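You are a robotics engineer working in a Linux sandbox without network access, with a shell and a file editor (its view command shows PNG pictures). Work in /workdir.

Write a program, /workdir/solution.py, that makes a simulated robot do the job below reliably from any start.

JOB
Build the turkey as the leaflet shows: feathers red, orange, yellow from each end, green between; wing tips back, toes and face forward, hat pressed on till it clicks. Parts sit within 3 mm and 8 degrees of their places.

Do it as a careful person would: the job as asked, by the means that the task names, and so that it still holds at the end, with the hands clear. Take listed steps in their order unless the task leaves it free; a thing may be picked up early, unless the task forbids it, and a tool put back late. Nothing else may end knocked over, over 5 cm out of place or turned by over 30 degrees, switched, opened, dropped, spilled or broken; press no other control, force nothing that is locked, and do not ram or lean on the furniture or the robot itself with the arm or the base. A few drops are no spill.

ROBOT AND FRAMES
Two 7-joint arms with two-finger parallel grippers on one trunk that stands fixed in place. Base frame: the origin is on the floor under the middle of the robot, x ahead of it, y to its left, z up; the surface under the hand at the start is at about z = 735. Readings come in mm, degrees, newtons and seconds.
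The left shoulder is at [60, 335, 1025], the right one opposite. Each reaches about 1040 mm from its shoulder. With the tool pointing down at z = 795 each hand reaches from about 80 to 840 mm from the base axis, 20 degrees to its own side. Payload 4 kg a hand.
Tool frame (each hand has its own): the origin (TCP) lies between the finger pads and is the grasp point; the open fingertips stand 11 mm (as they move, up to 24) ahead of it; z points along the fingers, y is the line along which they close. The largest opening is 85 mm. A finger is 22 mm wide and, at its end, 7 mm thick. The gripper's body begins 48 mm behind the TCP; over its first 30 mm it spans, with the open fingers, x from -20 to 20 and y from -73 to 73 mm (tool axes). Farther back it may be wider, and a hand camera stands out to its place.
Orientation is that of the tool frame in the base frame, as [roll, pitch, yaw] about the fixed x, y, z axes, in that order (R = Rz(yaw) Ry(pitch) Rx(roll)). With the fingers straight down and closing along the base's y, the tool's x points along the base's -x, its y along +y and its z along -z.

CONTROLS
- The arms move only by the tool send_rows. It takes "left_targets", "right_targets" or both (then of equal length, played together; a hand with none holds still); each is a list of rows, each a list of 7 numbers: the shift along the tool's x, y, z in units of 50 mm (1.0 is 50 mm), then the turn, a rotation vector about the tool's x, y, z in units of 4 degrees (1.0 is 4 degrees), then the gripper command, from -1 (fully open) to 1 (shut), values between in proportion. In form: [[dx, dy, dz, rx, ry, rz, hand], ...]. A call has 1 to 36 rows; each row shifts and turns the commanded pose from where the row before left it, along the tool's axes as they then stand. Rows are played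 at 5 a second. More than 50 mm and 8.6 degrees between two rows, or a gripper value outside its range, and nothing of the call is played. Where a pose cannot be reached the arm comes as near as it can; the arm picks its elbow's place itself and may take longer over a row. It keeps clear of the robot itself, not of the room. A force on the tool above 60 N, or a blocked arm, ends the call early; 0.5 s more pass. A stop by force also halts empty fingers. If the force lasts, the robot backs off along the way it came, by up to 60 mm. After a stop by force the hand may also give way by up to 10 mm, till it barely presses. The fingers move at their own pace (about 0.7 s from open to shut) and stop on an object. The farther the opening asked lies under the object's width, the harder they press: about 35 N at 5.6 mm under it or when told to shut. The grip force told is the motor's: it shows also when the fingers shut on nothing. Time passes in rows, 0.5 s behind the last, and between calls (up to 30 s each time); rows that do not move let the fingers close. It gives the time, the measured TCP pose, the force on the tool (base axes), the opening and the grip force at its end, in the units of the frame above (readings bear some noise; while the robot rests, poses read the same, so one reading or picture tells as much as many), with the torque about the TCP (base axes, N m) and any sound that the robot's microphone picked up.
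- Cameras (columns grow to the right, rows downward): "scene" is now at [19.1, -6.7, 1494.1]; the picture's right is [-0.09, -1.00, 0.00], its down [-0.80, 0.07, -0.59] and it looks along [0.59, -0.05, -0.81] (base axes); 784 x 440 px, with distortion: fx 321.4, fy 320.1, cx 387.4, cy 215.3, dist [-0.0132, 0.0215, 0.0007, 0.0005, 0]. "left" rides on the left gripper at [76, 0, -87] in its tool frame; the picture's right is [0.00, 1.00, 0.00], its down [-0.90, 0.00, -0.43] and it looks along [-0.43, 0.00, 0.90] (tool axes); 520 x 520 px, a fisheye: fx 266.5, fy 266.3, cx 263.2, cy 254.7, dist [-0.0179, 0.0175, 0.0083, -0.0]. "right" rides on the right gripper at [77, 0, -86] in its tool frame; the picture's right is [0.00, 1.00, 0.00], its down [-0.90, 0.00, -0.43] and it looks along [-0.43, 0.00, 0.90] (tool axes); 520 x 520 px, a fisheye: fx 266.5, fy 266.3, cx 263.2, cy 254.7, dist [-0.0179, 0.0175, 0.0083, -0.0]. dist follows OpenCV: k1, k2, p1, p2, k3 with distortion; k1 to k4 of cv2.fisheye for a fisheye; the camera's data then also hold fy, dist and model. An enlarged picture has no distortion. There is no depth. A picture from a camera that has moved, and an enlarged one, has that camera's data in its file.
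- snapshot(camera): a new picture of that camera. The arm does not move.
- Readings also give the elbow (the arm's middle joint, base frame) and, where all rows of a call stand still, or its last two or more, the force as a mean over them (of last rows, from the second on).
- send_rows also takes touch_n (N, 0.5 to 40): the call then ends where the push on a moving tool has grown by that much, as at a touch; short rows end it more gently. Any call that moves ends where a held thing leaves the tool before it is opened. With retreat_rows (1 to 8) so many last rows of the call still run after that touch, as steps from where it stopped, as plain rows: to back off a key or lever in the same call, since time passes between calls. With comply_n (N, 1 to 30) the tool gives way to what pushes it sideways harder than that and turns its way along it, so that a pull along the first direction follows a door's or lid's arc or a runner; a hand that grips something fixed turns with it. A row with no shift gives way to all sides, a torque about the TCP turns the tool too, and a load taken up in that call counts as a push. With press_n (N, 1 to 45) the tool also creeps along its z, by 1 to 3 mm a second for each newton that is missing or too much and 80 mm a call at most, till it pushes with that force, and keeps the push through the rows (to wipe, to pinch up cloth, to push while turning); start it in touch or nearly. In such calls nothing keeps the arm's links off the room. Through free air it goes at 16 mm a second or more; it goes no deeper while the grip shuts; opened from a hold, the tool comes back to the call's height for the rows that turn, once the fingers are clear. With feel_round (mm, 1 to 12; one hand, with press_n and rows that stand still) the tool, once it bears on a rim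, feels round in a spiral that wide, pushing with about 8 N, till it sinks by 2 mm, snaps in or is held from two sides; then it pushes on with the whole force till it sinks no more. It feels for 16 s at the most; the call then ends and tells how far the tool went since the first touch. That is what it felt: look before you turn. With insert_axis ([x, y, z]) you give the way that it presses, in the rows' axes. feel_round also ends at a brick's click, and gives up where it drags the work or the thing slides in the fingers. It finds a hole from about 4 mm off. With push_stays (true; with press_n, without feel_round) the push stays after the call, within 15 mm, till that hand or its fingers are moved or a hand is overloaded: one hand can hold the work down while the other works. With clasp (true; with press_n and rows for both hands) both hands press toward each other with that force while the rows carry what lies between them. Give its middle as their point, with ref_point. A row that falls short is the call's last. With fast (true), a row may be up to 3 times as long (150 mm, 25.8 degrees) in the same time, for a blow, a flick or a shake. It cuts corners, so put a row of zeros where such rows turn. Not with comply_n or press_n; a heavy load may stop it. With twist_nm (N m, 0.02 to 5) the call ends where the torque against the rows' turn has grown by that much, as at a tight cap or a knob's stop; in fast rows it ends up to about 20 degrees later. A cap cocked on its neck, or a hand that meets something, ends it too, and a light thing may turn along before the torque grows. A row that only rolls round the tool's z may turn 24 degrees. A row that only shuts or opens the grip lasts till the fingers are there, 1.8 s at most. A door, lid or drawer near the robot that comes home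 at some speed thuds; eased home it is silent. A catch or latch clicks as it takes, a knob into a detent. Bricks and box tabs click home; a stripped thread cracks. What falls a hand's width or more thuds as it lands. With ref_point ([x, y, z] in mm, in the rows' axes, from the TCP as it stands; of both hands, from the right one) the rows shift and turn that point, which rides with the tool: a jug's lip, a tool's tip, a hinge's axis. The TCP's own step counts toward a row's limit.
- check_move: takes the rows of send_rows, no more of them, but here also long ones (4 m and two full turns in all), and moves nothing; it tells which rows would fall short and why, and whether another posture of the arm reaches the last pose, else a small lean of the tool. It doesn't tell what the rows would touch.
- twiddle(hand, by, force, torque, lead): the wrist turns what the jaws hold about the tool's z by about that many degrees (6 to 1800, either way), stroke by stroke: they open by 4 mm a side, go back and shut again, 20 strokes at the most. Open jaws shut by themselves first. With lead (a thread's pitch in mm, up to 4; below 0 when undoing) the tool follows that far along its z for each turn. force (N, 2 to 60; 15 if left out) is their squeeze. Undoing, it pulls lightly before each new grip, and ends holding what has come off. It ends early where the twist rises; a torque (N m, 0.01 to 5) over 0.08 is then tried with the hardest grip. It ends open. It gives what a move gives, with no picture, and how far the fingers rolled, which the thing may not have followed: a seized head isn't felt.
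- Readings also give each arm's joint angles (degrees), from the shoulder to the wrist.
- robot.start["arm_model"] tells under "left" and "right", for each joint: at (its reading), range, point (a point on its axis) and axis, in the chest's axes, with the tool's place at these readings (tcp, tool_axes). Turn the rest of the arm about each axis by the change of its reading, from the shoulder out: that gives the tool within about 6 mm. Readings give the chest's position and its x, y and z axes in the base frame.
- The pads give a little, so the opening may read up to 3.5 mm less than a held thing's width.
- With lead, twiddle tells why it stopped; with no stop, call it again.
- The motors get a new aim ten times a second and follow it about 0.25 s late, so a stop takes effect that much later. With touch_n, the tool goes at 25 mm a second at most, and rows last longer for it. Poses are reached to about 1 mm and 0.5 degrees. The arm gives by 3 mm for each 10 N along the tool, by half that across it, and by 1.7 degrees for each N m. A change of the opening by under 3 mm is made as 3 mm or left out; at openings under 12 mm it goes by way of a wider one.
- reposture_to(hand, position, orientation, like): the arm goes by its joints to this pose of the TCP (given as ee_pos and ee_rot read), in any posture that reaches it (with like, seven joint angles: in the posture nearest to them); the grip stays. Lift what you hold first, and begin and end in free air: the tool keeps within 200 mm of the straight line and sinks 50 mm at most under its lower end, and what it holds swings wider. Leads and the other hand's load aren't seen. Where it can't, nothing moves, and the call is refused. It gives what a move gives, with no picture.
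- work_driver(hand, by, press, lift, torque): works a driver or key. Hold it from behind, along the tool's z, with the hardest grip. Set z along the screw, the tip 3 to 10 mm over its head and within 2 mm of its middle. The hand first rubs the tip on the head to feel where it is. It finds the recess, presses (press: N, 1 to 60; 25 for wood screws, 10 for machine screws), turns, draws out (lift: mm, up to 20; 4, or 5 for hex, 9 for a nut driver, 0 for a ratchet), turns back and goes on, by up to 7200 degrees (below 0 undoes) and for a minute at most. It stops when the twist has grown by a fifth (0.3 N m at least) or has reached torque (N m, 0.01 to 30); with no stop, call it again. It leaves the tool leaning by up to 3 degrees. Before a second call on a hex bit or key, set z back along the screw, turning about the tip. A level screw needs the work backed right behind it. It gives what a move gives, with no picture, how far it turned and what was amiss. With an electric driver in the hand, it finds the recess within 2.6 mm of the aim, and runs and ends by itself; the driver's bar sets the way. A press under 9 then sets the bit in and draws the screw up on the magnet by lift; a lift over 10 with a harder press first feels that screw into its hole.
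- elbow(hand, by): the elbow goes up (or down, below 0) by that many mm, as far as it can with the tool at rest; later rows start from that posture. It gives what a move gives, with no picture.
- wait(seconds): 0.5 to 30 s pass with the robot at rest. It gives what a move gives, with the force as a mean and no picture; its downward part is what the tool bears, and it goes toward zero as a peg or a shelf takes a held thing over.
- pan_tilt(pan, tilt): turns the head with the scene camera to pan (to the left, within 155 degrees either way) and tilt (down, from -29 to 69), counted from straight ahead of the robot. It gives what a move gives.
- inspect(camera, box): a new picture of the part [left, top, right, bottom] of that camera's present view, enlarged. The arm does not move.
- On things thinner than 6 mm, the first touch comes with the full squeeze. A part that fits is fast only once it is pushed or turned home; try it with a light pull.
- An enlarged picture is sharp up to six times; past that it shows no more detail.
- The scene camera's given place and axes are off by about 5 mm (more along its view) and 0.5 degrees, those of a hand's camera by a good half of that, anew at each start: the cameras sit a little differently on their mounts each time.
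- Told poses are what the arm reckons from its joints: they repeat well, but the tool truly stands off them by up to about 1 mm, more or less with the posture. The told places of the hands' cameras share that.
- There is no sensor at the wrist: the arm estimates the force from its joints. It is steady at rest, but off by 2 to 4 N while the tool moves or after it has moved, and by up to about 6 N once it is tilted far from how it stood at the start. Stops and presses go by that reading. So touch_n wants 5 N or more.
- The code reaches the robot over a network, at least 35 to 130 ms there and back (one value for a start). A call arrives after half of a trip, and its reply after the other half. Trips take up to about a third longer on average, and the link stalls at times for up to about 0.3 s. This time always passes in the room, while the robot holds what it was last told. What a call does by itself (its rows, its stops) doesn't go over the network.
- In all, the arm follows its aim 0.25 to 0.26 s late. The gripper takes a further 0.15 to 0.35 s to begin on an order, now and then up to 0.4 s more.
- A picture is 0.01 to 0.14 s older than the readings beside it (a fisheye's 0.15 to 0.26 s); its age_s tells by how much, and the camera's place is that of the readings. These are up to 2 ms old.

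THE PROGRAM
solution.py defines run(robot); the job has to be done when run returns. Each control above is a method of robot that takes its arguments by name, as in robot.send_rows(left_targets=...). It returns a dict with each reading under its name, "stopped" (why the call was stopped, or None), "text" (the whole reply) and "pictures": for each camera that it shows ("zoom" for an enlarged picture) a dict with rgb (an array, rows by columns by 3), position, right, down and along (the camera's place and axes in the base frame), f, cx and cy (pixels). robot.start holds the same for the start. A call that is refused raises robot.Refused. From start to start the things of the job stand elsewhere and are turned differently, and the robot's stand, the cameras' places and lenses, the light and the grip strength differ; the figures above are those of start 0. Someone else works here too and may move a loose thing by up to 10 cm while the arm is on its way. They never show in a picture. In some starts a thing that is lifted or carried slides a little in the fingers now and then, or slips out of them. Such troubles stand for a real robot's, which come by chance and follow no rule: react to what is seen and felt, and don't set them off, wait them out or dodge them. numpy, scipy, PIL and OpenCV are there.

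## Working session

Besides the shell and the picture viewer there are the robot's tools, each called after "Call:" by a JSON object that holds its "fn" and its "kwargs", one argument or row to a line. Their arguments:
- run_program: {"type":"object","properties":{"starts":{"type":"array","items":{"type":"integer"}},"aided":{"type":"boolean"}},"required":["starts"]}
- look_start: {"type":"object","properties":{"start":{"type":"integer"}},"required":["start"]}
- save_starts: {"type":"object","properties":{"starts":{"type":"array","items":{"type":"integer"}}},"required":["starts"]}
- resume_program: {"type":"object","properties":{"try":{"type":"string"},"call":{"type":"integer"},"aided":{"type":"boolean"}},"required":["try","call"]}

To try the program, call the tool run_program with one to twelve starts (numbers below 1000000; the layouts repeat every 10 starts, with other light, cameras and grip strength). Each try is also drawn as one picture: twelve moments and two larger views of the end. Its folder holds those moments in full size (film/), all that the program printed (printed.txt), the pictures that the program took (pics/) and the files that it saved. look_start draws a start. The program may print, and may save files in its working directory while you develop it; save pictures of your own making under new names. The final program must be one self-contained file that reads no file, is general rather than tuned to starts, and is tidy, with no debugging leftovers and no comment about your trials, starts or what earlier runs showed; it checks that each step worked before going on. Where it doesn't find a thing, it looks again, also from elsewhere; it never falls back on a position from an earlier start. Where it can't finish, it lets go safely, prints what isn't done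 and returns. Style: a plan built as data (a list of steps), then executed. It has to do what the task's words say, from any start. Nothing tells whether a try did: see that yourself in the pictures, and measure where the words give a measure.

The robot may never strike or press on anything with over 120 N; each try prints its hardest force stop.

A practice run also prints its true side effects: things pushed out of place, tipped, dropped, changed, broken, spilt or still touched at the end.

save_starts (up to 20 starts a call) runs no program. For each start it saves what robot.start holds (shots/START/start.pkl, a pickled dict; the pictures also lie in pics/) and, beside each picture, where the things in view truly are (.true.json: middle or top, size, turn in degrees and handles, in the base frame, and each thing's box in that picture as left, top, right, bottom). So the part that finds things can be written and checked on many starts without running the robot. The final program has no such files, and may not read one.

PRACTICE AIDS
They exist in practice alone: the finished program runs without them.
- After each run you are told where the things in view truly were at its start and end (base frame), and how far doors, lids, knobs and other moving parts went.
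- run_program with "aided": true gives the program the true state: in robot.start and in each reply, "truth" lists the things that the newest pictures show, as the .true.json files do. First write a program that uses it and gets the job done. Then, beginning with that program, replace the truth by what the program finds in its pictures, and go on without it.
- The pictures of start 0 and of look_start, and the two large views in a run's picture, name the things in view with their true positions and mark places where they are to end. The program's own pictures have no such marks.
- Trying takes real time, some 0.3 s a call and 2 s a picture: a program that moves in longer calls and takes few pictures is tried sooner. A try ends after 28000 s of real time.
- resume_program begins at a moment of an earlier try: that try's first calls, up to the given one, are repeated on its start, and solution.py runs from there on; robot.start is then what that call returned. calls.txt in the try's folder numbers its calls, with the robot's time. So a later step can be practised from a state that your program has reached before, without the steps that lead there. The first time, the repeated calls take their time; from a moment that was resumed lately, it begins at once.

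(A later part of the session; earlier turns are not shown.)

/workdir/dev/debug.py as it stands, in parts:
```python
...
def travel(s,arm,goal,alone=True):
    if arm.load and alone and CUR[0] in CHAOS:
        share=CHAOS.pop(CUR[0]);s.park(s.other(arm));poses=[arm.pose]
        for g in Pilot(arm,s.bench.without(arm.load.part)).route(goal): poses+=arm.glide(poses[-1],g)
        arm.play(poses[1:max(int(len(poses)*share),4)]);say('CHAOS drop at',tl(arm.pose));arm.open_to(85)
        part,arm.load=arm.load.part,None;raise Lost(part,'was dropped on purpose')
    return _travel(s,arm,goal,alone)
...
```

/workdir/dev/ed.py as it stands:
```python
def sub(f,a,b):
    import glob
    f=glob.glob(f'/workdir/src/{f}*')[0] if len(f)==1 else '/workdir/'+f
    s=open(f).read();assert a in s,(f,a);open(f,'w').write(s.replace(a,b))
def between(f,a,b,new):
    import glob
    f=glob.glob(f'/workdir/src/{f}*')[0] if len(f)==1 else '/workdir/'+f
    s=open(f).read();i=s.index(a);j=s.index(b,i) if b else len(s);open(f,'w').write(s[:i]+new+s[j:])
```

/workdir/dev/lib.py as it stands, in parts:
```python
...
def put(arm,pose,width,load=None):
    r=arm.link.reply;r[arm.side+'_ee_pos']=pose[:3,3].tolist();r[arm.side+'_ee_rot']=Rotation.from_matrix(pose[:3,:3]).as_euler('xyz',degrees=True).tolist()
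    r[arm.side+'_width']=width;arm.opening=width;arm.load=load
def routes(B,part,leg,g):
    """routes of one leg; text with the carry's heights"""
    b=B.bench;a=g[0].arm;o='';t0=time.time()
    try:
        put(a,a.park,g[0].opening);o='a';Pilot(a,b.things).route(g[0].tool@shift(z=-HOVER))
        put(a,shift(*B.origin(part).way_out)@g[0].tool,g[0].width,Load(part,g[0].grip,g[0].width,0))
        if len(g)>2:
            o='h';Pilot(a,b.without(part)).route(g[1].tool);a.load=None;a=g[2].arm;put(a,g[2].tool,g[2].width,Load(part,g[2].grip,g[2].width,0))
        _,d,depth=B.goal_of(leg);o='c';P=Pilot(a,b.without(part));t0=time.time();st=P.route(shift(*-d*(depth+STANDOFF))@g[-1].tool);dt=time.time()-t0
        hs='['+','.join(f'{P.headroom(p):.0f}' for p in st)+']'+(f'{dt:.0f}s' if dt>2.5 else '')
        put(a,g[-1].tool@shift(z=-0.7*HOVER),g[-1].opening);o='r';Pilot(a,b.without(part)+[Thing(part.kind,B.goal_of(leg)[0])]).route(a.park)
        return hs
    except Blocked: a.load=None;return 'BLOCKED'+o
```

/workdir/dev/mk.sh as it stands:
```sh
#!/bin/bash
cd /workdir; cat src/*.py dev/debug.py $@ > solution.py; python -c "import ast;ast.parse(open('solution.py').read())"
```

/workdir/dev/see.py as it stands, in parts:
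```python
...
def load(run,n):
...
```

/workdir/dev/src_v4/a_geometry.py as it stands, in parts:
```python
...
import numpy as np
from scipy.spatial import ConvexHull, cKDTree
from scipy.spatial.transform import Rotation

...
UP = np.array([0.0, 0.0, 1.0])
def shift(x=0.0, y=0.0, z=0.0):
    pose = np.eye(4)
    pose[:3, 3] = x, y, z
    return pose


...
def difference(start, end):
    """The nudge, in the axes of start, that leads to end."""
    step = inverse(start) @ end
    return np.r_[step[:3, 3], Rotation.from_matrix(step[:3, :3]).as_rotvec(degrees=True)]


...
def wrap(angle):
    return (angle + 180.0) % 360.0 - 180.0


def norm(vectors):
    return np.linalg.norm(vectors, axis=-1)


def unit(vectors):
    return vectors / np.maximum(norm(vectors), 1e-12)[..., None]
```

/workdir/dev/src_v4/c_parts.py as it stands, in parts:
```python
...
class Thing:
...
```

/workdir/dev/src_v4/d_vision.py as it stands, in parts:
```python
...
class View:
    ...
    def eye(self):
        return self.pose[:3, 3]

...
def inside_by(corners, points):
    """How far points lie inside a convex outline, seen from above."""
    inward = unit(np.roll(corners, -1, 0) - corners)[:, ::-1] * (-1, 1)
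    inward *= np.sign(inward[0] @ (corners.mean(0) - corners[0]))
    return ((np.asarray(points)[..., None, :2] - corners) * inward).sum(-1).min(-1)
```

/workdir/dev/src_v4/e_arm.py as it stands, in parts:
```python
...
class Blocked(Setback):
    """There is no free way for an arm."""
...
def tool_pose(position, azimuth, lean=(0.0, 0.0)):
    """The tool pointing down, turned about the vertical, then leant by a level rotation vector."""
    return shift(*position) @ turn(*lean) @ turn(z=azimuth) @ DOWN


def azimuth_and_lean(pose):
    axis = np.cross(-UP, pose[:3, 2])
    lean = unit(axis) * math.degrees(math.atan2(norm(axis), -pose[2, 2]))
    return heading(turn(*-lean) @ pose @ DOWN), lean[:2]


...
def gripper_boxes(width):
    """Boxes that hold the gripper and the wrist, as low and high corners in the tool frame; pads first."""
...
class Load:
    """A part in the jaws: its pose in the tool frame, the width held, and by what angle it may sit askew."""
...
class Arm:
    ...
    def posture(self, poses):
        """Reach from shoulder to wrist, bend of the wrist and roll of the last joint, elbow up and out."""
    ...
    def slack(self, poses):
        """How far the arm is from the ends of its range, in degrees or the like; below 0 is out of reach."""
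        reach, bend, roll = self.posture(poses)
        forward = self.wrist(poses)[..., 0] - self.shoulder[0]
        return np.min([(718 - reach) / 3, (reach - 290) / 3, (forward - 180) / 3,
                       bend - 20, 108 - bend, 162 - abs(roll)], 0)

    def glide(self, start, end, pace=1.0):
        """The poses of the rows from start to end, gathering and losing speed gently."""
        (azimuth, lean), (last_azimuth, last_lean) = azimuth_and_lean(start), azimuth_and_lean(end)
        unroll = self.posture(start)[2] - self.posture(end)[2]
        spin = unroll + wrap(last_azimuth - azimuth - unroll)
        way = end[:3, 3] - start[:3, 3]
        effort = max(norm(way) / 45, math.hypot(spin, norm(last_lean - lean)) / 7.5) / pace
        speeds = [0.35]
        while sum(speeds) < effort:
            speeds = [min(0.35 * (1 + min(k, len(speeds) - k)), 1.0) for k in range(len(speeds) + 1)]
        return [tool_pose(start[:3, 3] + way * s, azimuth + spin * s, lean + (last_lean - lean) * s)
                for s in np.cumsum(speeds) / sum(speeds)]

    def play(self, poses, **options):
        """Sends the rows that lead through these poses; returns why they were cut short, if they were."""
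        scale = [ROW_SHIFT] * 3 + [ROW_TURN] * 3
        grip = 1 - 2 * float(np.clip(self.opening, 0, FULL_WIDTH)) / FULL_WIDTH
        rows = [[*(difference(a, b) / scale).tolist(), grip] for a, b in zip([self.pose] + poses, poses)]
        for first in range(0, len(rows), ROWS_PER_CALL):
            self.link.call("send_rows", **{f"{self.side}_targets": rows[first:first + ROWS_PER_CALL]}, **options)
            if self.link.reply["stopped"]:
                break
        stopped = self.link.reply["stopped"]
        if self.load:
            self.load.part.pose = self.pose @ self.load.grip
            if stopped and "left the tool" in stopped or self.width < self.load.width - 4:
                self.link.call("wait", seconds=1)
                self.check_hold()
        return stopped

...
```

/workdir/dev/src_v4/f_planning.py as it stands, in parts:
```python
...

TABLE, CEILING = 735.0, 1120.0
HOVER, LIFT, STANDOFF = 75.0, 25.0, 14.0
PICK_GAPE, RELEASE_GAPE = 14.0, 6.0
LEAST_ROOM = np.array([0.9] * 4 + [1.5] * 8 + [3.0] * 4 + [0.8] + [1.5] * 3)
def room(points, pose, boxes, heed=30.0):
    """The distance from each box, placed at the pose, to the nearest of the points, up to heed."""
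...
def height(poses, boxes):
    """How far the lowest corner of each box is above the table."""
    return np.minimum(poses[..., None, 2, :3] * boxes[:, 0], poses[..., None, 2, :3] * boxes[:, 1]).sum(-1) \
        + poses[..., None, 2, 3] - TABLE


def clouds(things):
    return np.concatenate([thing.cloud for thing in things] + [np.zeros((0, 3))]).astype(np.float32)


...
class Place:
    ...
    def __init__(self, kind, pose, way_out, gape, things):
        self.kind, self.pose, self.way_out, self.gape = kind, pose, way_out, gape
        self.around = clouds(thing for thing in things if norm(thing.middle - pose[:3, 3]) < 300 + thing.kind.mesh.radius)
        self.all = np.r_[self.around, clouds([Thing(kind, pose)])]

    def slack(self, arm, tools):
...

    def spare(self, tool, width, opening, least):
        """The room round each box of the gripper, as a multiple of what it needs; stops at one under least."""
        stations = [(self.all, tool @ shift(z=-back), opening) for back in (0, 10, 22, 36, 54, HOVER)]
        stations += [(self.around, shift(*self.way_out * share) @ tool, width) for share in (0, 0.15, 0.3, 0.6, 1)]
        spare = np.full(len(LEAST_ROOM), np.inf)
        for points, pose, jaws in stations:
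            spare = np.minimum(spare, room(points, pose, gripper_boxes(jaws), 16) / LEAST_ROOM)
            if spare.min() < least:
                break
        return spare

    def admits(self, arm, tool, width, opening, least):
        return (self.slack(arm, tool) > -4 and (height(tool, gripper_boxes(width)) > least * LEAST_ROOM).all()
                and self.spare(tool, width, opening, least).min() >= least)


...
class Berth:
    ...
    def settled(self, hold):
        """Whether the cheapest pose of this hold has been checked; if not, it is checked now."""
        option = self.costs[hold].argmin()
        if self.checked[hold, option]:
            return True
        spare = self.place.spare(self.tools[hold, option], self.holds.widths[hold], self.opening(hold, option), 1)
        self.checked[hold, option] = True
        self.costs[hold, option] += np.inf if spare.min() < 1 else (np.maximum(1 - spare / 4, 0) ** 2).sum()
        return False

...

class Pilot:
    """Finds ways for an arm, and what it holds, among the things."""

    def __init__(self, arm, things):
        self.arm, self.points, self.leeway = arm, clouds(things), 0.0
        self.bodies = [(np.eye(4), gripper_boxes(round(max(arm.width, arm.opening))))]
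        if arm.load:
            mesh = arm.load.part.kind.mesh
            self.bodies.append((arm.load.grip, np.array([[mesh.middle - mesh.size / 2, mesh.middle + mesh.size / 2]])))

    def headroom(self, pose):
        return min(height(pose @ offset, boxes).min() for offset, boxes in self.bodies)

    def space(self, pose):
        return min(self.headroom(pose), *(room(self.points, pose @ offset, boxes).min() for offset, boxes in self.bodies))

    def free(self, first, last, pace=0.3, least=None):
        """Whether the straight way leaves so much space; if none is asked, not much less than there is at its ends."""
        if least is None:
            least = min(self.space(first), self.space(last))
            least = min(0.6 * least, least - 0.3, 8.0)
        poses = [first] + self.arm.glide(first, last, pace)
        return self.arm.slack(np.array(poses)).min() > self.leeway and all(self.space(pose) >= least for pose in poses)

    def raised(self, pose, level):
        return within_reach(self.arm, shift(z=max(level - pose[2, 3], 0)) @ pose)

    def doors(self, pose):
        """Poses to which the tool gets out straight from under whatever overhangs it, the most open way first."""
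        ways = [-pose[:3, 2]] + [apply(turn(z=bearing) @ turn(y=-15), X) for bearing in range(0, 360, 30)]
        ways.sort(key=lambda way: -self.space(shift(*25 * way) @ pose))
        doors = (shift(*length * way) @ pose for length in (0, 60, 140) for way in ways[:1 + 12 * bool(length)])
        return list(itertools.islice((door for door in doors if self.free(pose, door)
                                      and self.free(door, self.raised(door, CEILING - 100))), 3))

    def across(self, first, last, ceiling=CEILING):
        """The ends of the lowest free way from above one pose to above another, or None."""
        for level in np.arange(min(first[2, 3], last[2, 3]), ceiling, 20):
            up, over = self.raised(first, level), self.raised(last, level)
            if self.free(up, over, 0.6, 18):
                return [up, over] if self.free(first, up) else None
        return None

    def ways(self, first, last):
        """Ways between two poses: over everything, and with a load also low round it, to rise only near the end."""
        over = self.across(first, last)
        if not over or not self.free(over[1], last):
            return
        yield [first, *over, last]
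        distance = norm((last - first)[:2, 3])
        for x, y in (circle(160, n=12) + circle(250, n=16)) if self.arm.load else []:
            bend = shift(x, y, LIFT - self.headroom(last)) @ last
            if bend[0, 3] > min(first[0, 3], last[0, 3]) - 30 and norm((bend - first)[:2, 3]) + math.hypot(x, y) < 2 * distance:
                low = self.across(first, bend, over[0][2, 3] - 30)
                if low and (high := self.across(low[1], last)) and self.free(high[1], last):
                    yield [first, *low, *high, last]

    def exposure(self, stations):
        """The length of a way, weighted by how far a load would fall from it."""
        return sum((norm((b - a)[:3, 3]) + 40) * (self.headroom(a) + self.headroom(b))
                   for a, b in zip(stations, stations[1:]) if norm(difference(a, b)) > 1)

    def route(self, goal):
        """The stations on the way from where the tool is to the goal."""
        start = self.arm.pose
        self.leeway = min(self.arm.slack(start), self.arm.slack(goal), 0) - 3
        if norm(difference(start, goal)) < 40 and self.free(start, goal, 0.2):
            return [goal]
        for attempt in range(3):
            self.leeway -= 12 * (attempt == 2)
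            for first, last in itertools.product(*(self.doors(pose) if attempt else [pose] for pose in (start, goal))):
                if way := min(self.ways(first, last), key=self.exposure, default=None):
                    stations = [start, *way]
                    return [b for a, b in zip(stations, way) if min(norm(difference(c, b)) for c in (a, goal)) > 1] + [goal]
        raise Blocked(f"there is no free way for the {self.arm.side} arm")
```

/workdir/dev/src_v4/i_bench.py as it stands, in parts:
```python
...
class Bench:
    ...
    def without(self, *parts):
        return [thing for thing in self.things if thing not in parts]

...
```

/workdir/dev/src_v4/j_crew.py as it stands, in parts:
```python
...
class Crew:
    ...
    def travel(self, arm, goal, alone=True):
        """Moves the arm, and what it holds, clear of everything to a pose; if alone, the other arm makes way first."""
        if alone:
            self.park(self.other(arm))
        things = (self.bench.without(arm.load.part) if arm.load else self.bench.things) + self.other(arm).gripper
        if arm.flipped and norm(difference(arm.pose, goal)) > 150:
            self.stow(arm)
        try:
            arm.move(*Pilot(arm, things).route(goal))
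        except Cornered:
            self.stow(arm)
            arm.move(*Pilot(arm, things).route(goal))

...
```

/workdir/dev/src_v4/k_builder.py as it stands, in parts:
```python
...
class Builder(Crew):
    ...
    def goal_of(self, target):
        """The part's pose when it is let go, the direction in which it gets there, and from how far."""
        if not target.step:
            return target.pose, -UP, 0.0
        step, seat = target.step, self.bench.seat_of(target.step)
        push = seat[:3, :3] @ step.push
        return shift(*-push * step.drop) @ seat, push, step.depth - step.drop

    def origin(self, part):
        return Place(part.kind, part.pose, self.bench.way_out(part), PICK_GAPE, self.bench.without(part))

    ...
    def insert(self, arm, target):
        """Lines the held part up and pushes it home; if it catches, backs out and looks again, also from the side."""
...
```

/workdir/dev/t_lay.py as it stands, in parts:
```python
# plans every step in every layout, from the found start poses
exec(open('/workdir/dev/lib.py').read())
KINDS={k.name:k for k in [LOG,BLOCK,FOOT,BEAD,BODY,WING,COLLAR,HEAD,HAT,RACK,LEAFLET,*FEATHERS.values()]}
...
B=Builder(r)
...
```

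```bash
cd /workdir && head -22 src/a_geometry.py && cat > /tmp/e.py <<'EOF'
from ed import *
between('e','''    def glide(self''','''    def play(self''','''    def forearm_room(self, pose, points):
        """The space between the points and the forearm, with the elbow as low as it may hang."""
        wrist = self.wrist(pose)
        along, offsets = unit(self.shoulder + 80 * UP - wrist), points[points[:, 2] > wrist[2] - 90] - wrist
        return norm(offsets - np.outer((offsets @ along).clip(0, self.fore), along)).min(initial=np.inf) - 48

    def course(self, start, end):
        """Two poses as position, azimuth and lean, the azimuth running the way that the last joint can go."""
        (azimuth, lean), (last_azimuth, last_lean) = azimuth_and_lean(start), azimuth_and_lean(end)
        unroll = self.posture(start)[2] - self.posture(end)[2]
        spin = unroll + wrap(last_azimuth - azimuth - unroll)
        return np.r_[start[:3, 3], azimuth, lean], np.r_[end[:3, 3], azimuth + spin, last_lean]

    def glide(self, start, end, pace=1.0):
        """The poses of the rows from start to end, gathering and losing speed gently."""
        first, last = self.course(start, end)
        effort, speeds = max(norm((last - first)[:3]) / 45, norm((last - first)[3:]) / 7.5) / pace, [0.35]
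        while sum(speeds) < effort:
            speeds = [min(0.35 * (1 + min(k, len(speeds) - k)), 1.0) for k in range(len(speeds) + 1)]
        return [tool_pose(row[:3], row[3], row[4:]) for row in first + np.outer(np.cumsum(speeds) / sum(speeds), last - first)]

''')
between('f','class Pilot:',None,'''class Pilot:
    """Finds the way to a goal for an arm, and what it holds, among the things on the mat.

    A load is kept low and away from the mat's edges, so that it does not fall far if it slips.
    """

    def __init__(self, arm, goal, things, mat):
        self.arm, self.start, self.goal, self.points, self.mat = arm, arm.pose, goal, clouds(things), mat
        self.bodies = [(np.eye(4), gripper_boxes(round(max(arm.width, arm.opening))))]
        if arm.load:
            mesh = arm.load.part.kind.mesh
            self.bodies.append((arm.load.grip, np.array([[mesh.middle - mesh.size / 2, mesh.middle + mesh.size / 2]])))
        self.leeway = min(arm.slack(self.start), arm.slack(goal), 0) - 3

    def headroom(self, poses):
        return np.min([height(poses @ offset, boxes).min(-1) for offset, boxes in self.bodies], 0)

    def space(self, pose):
        return min(self.headroom(pose), self.arm.forearm_room(pose, self.points),
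                   *(room(self.points, pose @ offset, boxes).min() for offset, boxes in self.bodies))

    def hazard(self, poses):
        """What it costs to move by a mm at each of these poses."""
        fall, inside = self.headroom(poses).clip(0), inside_by(self.mat, poses[:, :3, 3])
        return 0.03 + bool(self.arm.load) * (fall / 1300 + 0.4 * np.exp(-inside.clip(0) / (15 + 0.8 * fall)))

    def toll(self, first, last):
        """What a straight leg costs. Only the first and the last leg may be tight, and hardly tighter than their ends."""
        poses = np.array([first] + self.arm.glide(first, last, 0.35))
        tight = min([self.space(end) for end in (first, last) if end is self.start or end is self.goal], default=np.inf)
        least, spaces = min(0.6 * tight, tight - 0.3, 8.0) if np.isfinite(tight) else WIDE_BERTH - 4, []
        if self.arm.slack(poses).min() < self.leeway:
            return np.inf
        for pose in poses:
            spaces.append(self.space(pose))
            if spaces[-1] < least:
                return np.inf
        rates = self.hazard(poses) + 0.03 * np.maximum(WIDE_BERTH - np.array(spaces), 0)
        way = np.subtract(*self.arm.course(first, last))
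        return STOP_TOLL + norm(way * STRIDE) * rates.mean()

    def waypoints(self):
        """Free poses straight out from both ends, and on a grid, turned more like the goal the nearer they are to it."""
        first, last = self.arm.course(self.start, self.goal)
        poses = [pose for end in (self.start, self.goal) for out in (25, 55, 90, 140, 200)
                 for pose in (shift(z=out) @ end, end @ shift(z=-out))]
        low, high = np.minimum(first, last)[:2] - 200, np.maximum(first, last)[:2] + 200
        for spot in itertools.product(*map(np.arange, low, high, (70, 70))):
            done, left = norm(first[:2] - spot) + 1, max(norm(last[:2] - spot) - 120, 0)
            azimuth, *lean = (first + (last - first) * done / (done + left))[3:]
            pose = tool_pose((*spot, TABLE), azimuth, lean)
            poses += [shift(z=level - self.headroom(pose)) @ pose for level in (26, 58, 100, 150, 200, 250, 310)]
        slacks = self.arm.slack(np.array(poses))
        return [pose for pose, slack in zip(poses, slacks) if slack > self.leeway and self.space(pose) > WIDE_BERTH]

    def cheapest(self, waypoints, longest):
        """The waypoints on the cheapest way by legs up to so long. A leg is only checked once a way would use it."""
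        poses, checked = [self.start, self.goal, *waypoints], set()
        rates, spots = self.hazard(np.array(poses)), np.array([self.arm.course(self.start, pose)[1] for pose in poses])
        apart = cdist(spots[:, :3], spots[:, :3])
        apart[:2] /= 1.5
        tolls = STOP_TOLL + cdist(spots * STRIDE, spots * STRIDE) * (rates + rates[:, None]) / 2
        tolls = csr_matrix(np.triu(tolls * (apart < longest), 1))
        while True:
            path, before = [1], dijkstra(tolls, directed=False, indices=0, return_predecessors=True)[1]
            while path[0] > 0:
                path.insert(0, before[path[0]])
            legs = [leg for leg in map(tuple, map(sorted, zip(path, path[1:]))) if leg not in checked]
            if path[0] < 0:
                raise Blocked(f"there is no free way for the {self.arm.side} arm")
            if not legs:
                return [poses[index] for index in path[1:-1]]
            for a, b in legs:
                tolls[a, b] = self.toll(poses[a], poses[b])
            checked.update(legs)

    def route(self):
        """The stations on the way, ending with the goal."""
        near = norm(difference(self.start, self.goal)) < 40
        if self.toll(self.start, self.goal) < (np.inf if near else STOP_TOLL + 0.04 * norm((self.goal - self.start)[:3, 3])):
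            return [self.goal]
        return self.cheapest(self.cheapest(self.waypoints(), 120), np.inf) + [self.goal]


''')
sub('f','TABLE, CEILING = 735.0, 1120.0\nHOVER, LIFT, STANDOFF = 75.0, 25.0, 14.0','TABLE, HOVER, LIFT, STANDOFF = 735.0, 75.0, 25.0, 14.0\nWIDE_BERTH, STOP_TOLL, STRIDE = 22.0, 3.0, np.array([1, 1, 1, 2, 2, 2])')
sub('j','Pilot(arm, things).route(goal)','Pilot(arm, goal, things, self.bench.mat).route()')
sub('dev/debug.py','Pilot(arm,s.bench.without(arm.load.part)).route(goal)','Pilot(arm,goal,s.bench.without(arm.load.part),s.bench.mat).route()')
sub('a','from scipy.spatial import','from scipy.sparse import csr_matrix\nfrom scipy.sparse.csgraph import dijkstra\nfrom scipy.spatial import')
sub('a','from scipy.spatial.transform','from scipy.spatial.distance import cdist\nfrom scipy.spatial.transform')
sub('f','''        self.all = np.r_[self.around, clouds([Thing(kind, pose)])]
''','''        self.all, self.things = np.r_[self.around, clouds([Thing(kind, pose)])], things
''')
sub('f','''    def spare(self, tool, width, opening, least):
        """The room round each box of the gripper, as a multiple of what it needs; stops at one under least."""
''','''    def spare(self, arm, tool, width, opening, least):
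        """The room round each box of the gripper, as a multiple of what it needs; stops at one under least."""
        if arm.wrist(tool)[2] < TABLE + 260 and arm.forearm_room(tool, clouds(self.things)) < 8 * least:
            return 0 * LEAST_ROOM
''')
sub('f','self.spare(tool, width, opening, least)','self.spare(arm, tool, width, opening, least)')
sub('f','self.place.spare(self.tools[hold, option]','self.place.spare(self.arm, self.tools[hold, option]')
between('dev/lib.py','def routes(',None,'''def routes(B,part,leg,g):
    """routes of one leg; text with the carry's heights"""
    b=B.bench;a=g[0].arm;o='';t0=time.time()
    def go(goal,things):
        P=Pilot(a,goal,things,b.mat);t=time.time();st=P.route();TIMES.append((bool(a.load),time.time()-t,len(st)));return P,st
    try:
        put(a,a.park,g[0].opening);o='a';go(g[0].tool@shift(z=-HOVER),b.things)
        put(a,shift(*B.origin(part).way_out)@g[0].tool,g[0].width,Load(part,g[0].grip,g[0].width,0))
        if len(g)>2:
            o='h';go(g[1].tool,b.without(part));a.load=None;a=g[2].arm;put(a,g[2].tool,g[2].width,Load(part,g[2].grip,g[2].width,0))
        _,d,depth=B.goal_of(leg);o='c';P,st=go(shift(*-d*(depth+STANDOFF))@g[-1].tool,b.without(part))
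        hs='['+','.join(f'{P.headroom(p):.0f}' for p in st)+']';WAYS.append((part.kind.name,[P.start]+st,[P.headroom(p) for p in [P.start]+st]))
        put(a,g[-1].tool@shift(z=-0.7*HOVER),g[-1].opening);o='r';go(a.park,b.without(part)+[Thing(part.kind,B.goal_of(leg)[0])])
        return hs
    except Blocked: a.load=None;return 'BLOCKED'+o
TIMES=[];WAYS=[]
''')
EOF
PYTHONPATH=dev python /tmp/e.py; echo "
T=np.array(TIMES,float);print('empty',T[T[:,0]==0,1:].mean(0),T[T[:,0]==0,1:].max(0),'load',T[T[:,0]==1,1:].mean(0),T[T[:,0]==1,1:].max(0))" >> dev/t_lay.py; timeout 550 python dev/t_lay.py "[3]" v > /tmp/a.txt 2>&1 & timeout 550 python dev/t_lay.py "[1]" v > /tmp/b.txt 2>&1; wait; cat /tmp/a.txt /tmp/b.txt
```

```text
"""Builds the table turkey as its leaflet shows.

Every part is a small polygon model.  Parts are found by matching the models' edges to
camera pictures, carried over on paths that are checked against the arm's joints and the
things on the table, lined up with their places by eye, and pushed home by feel.
Lengths are in mm, angles in degrees; a pose is a 4 x 4 matrix.
"""
import contextlib
import functools
import itertools
import math
import re
from dataclasses import dataclass, field, replace

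import cv2
import numpy as np
from scipy.spatial import ConvexHull, cKDTree
from scipy.spatial.transform import Rotation

# ----------------------------------------------------------------------------- poses

UP = np.array([0.0, 0.0, 1.0])
3 [410. -50.] clear wing:r0[26,14] loce:l0[26,14] tack:l1[100,150,100,36] fe 1:r7[48,26,26,78] fe 7:l2[58,78] fe 2:l2[58,26,58,58,103] fe 6:l1[58,26,26,100,103] fe 3:l1[58,26,100,122] fe 5:l1[58,26,58,100,122] fe 4:l0[59,26,100,132] riot:r1[58,26,26,58,80] leot:r7[26,26,58,80] riad:r0[58,26,26,26,58,80] lead:r5[26,26,26,58,100,80] body:r1[26,26,100,80] ring:r3[58,62] leng:r3[26,100,58,62] coar:r0[26,26,26,150,142] head:r0[58,58,100,142] haat:r1[150,250,188] 55s
empty [0.31 1.3 ] [1.63 3.  ] load [1.04 4.  ] [1.45 6.  ]
1 [430. -90.] clear bead:r0[26,26,14] clear wing:r0[26,14] loce:l0[58,14] tack:l8[26,58,36] fe 1:l5>[100,100,100,43,6]l1[42,58,26,26,26,58,78] fe 7:l2[58,26,100,78] fe 2:l2[58,26,100,128,103] fe 6:l1[61,58,26,128,103] fe 3:l1[58,26,58,100,150,122] fe 5:l1[58,26,26,150,122] fe 4:l1[58,26,100,132] riot:r0[26,150,150,100,80] leot:r1[58,58,26,100,58,80] riad:r0[80] lead:r1[26,26,58,80] body:r1[26,100,80] ring:r3[26,26,26,58,62] leng:r1>[26,26,14]l3[26,26,100,62] coar:l0[58,58,150,150,142] head:r2[26,26,26,58,150,142] haat:r1[26,100,200,188] 73s
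empty [0.33 1.26] [1.73 3.  ] load [1.08 4.22] [2.39 7.  ]
```

```bash
cd /workdir && wc -l src/*.py && ls dev runs | head -120
```

```text
    89 src/a_geometry.py
   158 src/b_mesh.py
   218 src/c_parts.py
   387 src/d_vision.py
   249 src/e_arm.py
   299 src/f_planning.py
    47 src/g_leaflet.py
   101 src/h_eyes.py
   215 src/i_bench.py
   231 src/j_crew.py
   448 src/k_builder.py
  2442 total
dev:
ba0.py
base.py
debug.py
ed.py
exp_collect.py
exp_probe.py
fin.py
keep
kin0.py
lay0.pkl
lay1.pkl
lay2.pkl
lay3.pkl
lay4.pkl
lay5.pkl
lay6.pkl
lay7.pkl
lay8.pkl
lay9.pkl
lg.sh
lib.py
m.png
m1.png
m2.png
mat0.pkl
mat1.pkl
mat2.pkl
mat3.pkl
mat4.pkl
mat5.pkl
mat6.pkl
mat7.pkl
mat8.pkl
mat9.pkl
mk.sh
mont.py
mount_r0.npy
rect.py
sb.sh
see.py
sf1.py
sf2.pkl
sf2.py
sf3.pkl
sf3.py
sf4.pkl
sf4.py
shapefit.py
showlog.py
sol017.py
src_v1
src_v3
src_v4
t_col.py
t_dbg.py
t_drop.py
t_find.py
t_lay.py
t_pads.py
t_plan.py
t_wing.py
x_1.py
x_chaos.py

runs:
002_start1
003_start0
004_start0
005_start0
006_start0
007_start0
008_start0
008_start1
008_start2
008_start3
008_start4
008_start5
008_start6
008_start7
008_start8
008_start9
009_start0
010_start0
011_start0
012_start0
013_start0
014_start0
015_start1
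015_start2
015_start3
016_start2
016_start4
017_start0
017_start4
017_start5
017_start6
017_start7
018_start0
019_start0
020_start0
021_start0
022_start10
022_start13
022_start16
022_start17
022_start18
023_start11
023_start12
023_start14
023_start15
023_start19
023_start28
024_start10
024_start13
025_start10
025_start11
025_start12
025_start14
026_start11
```

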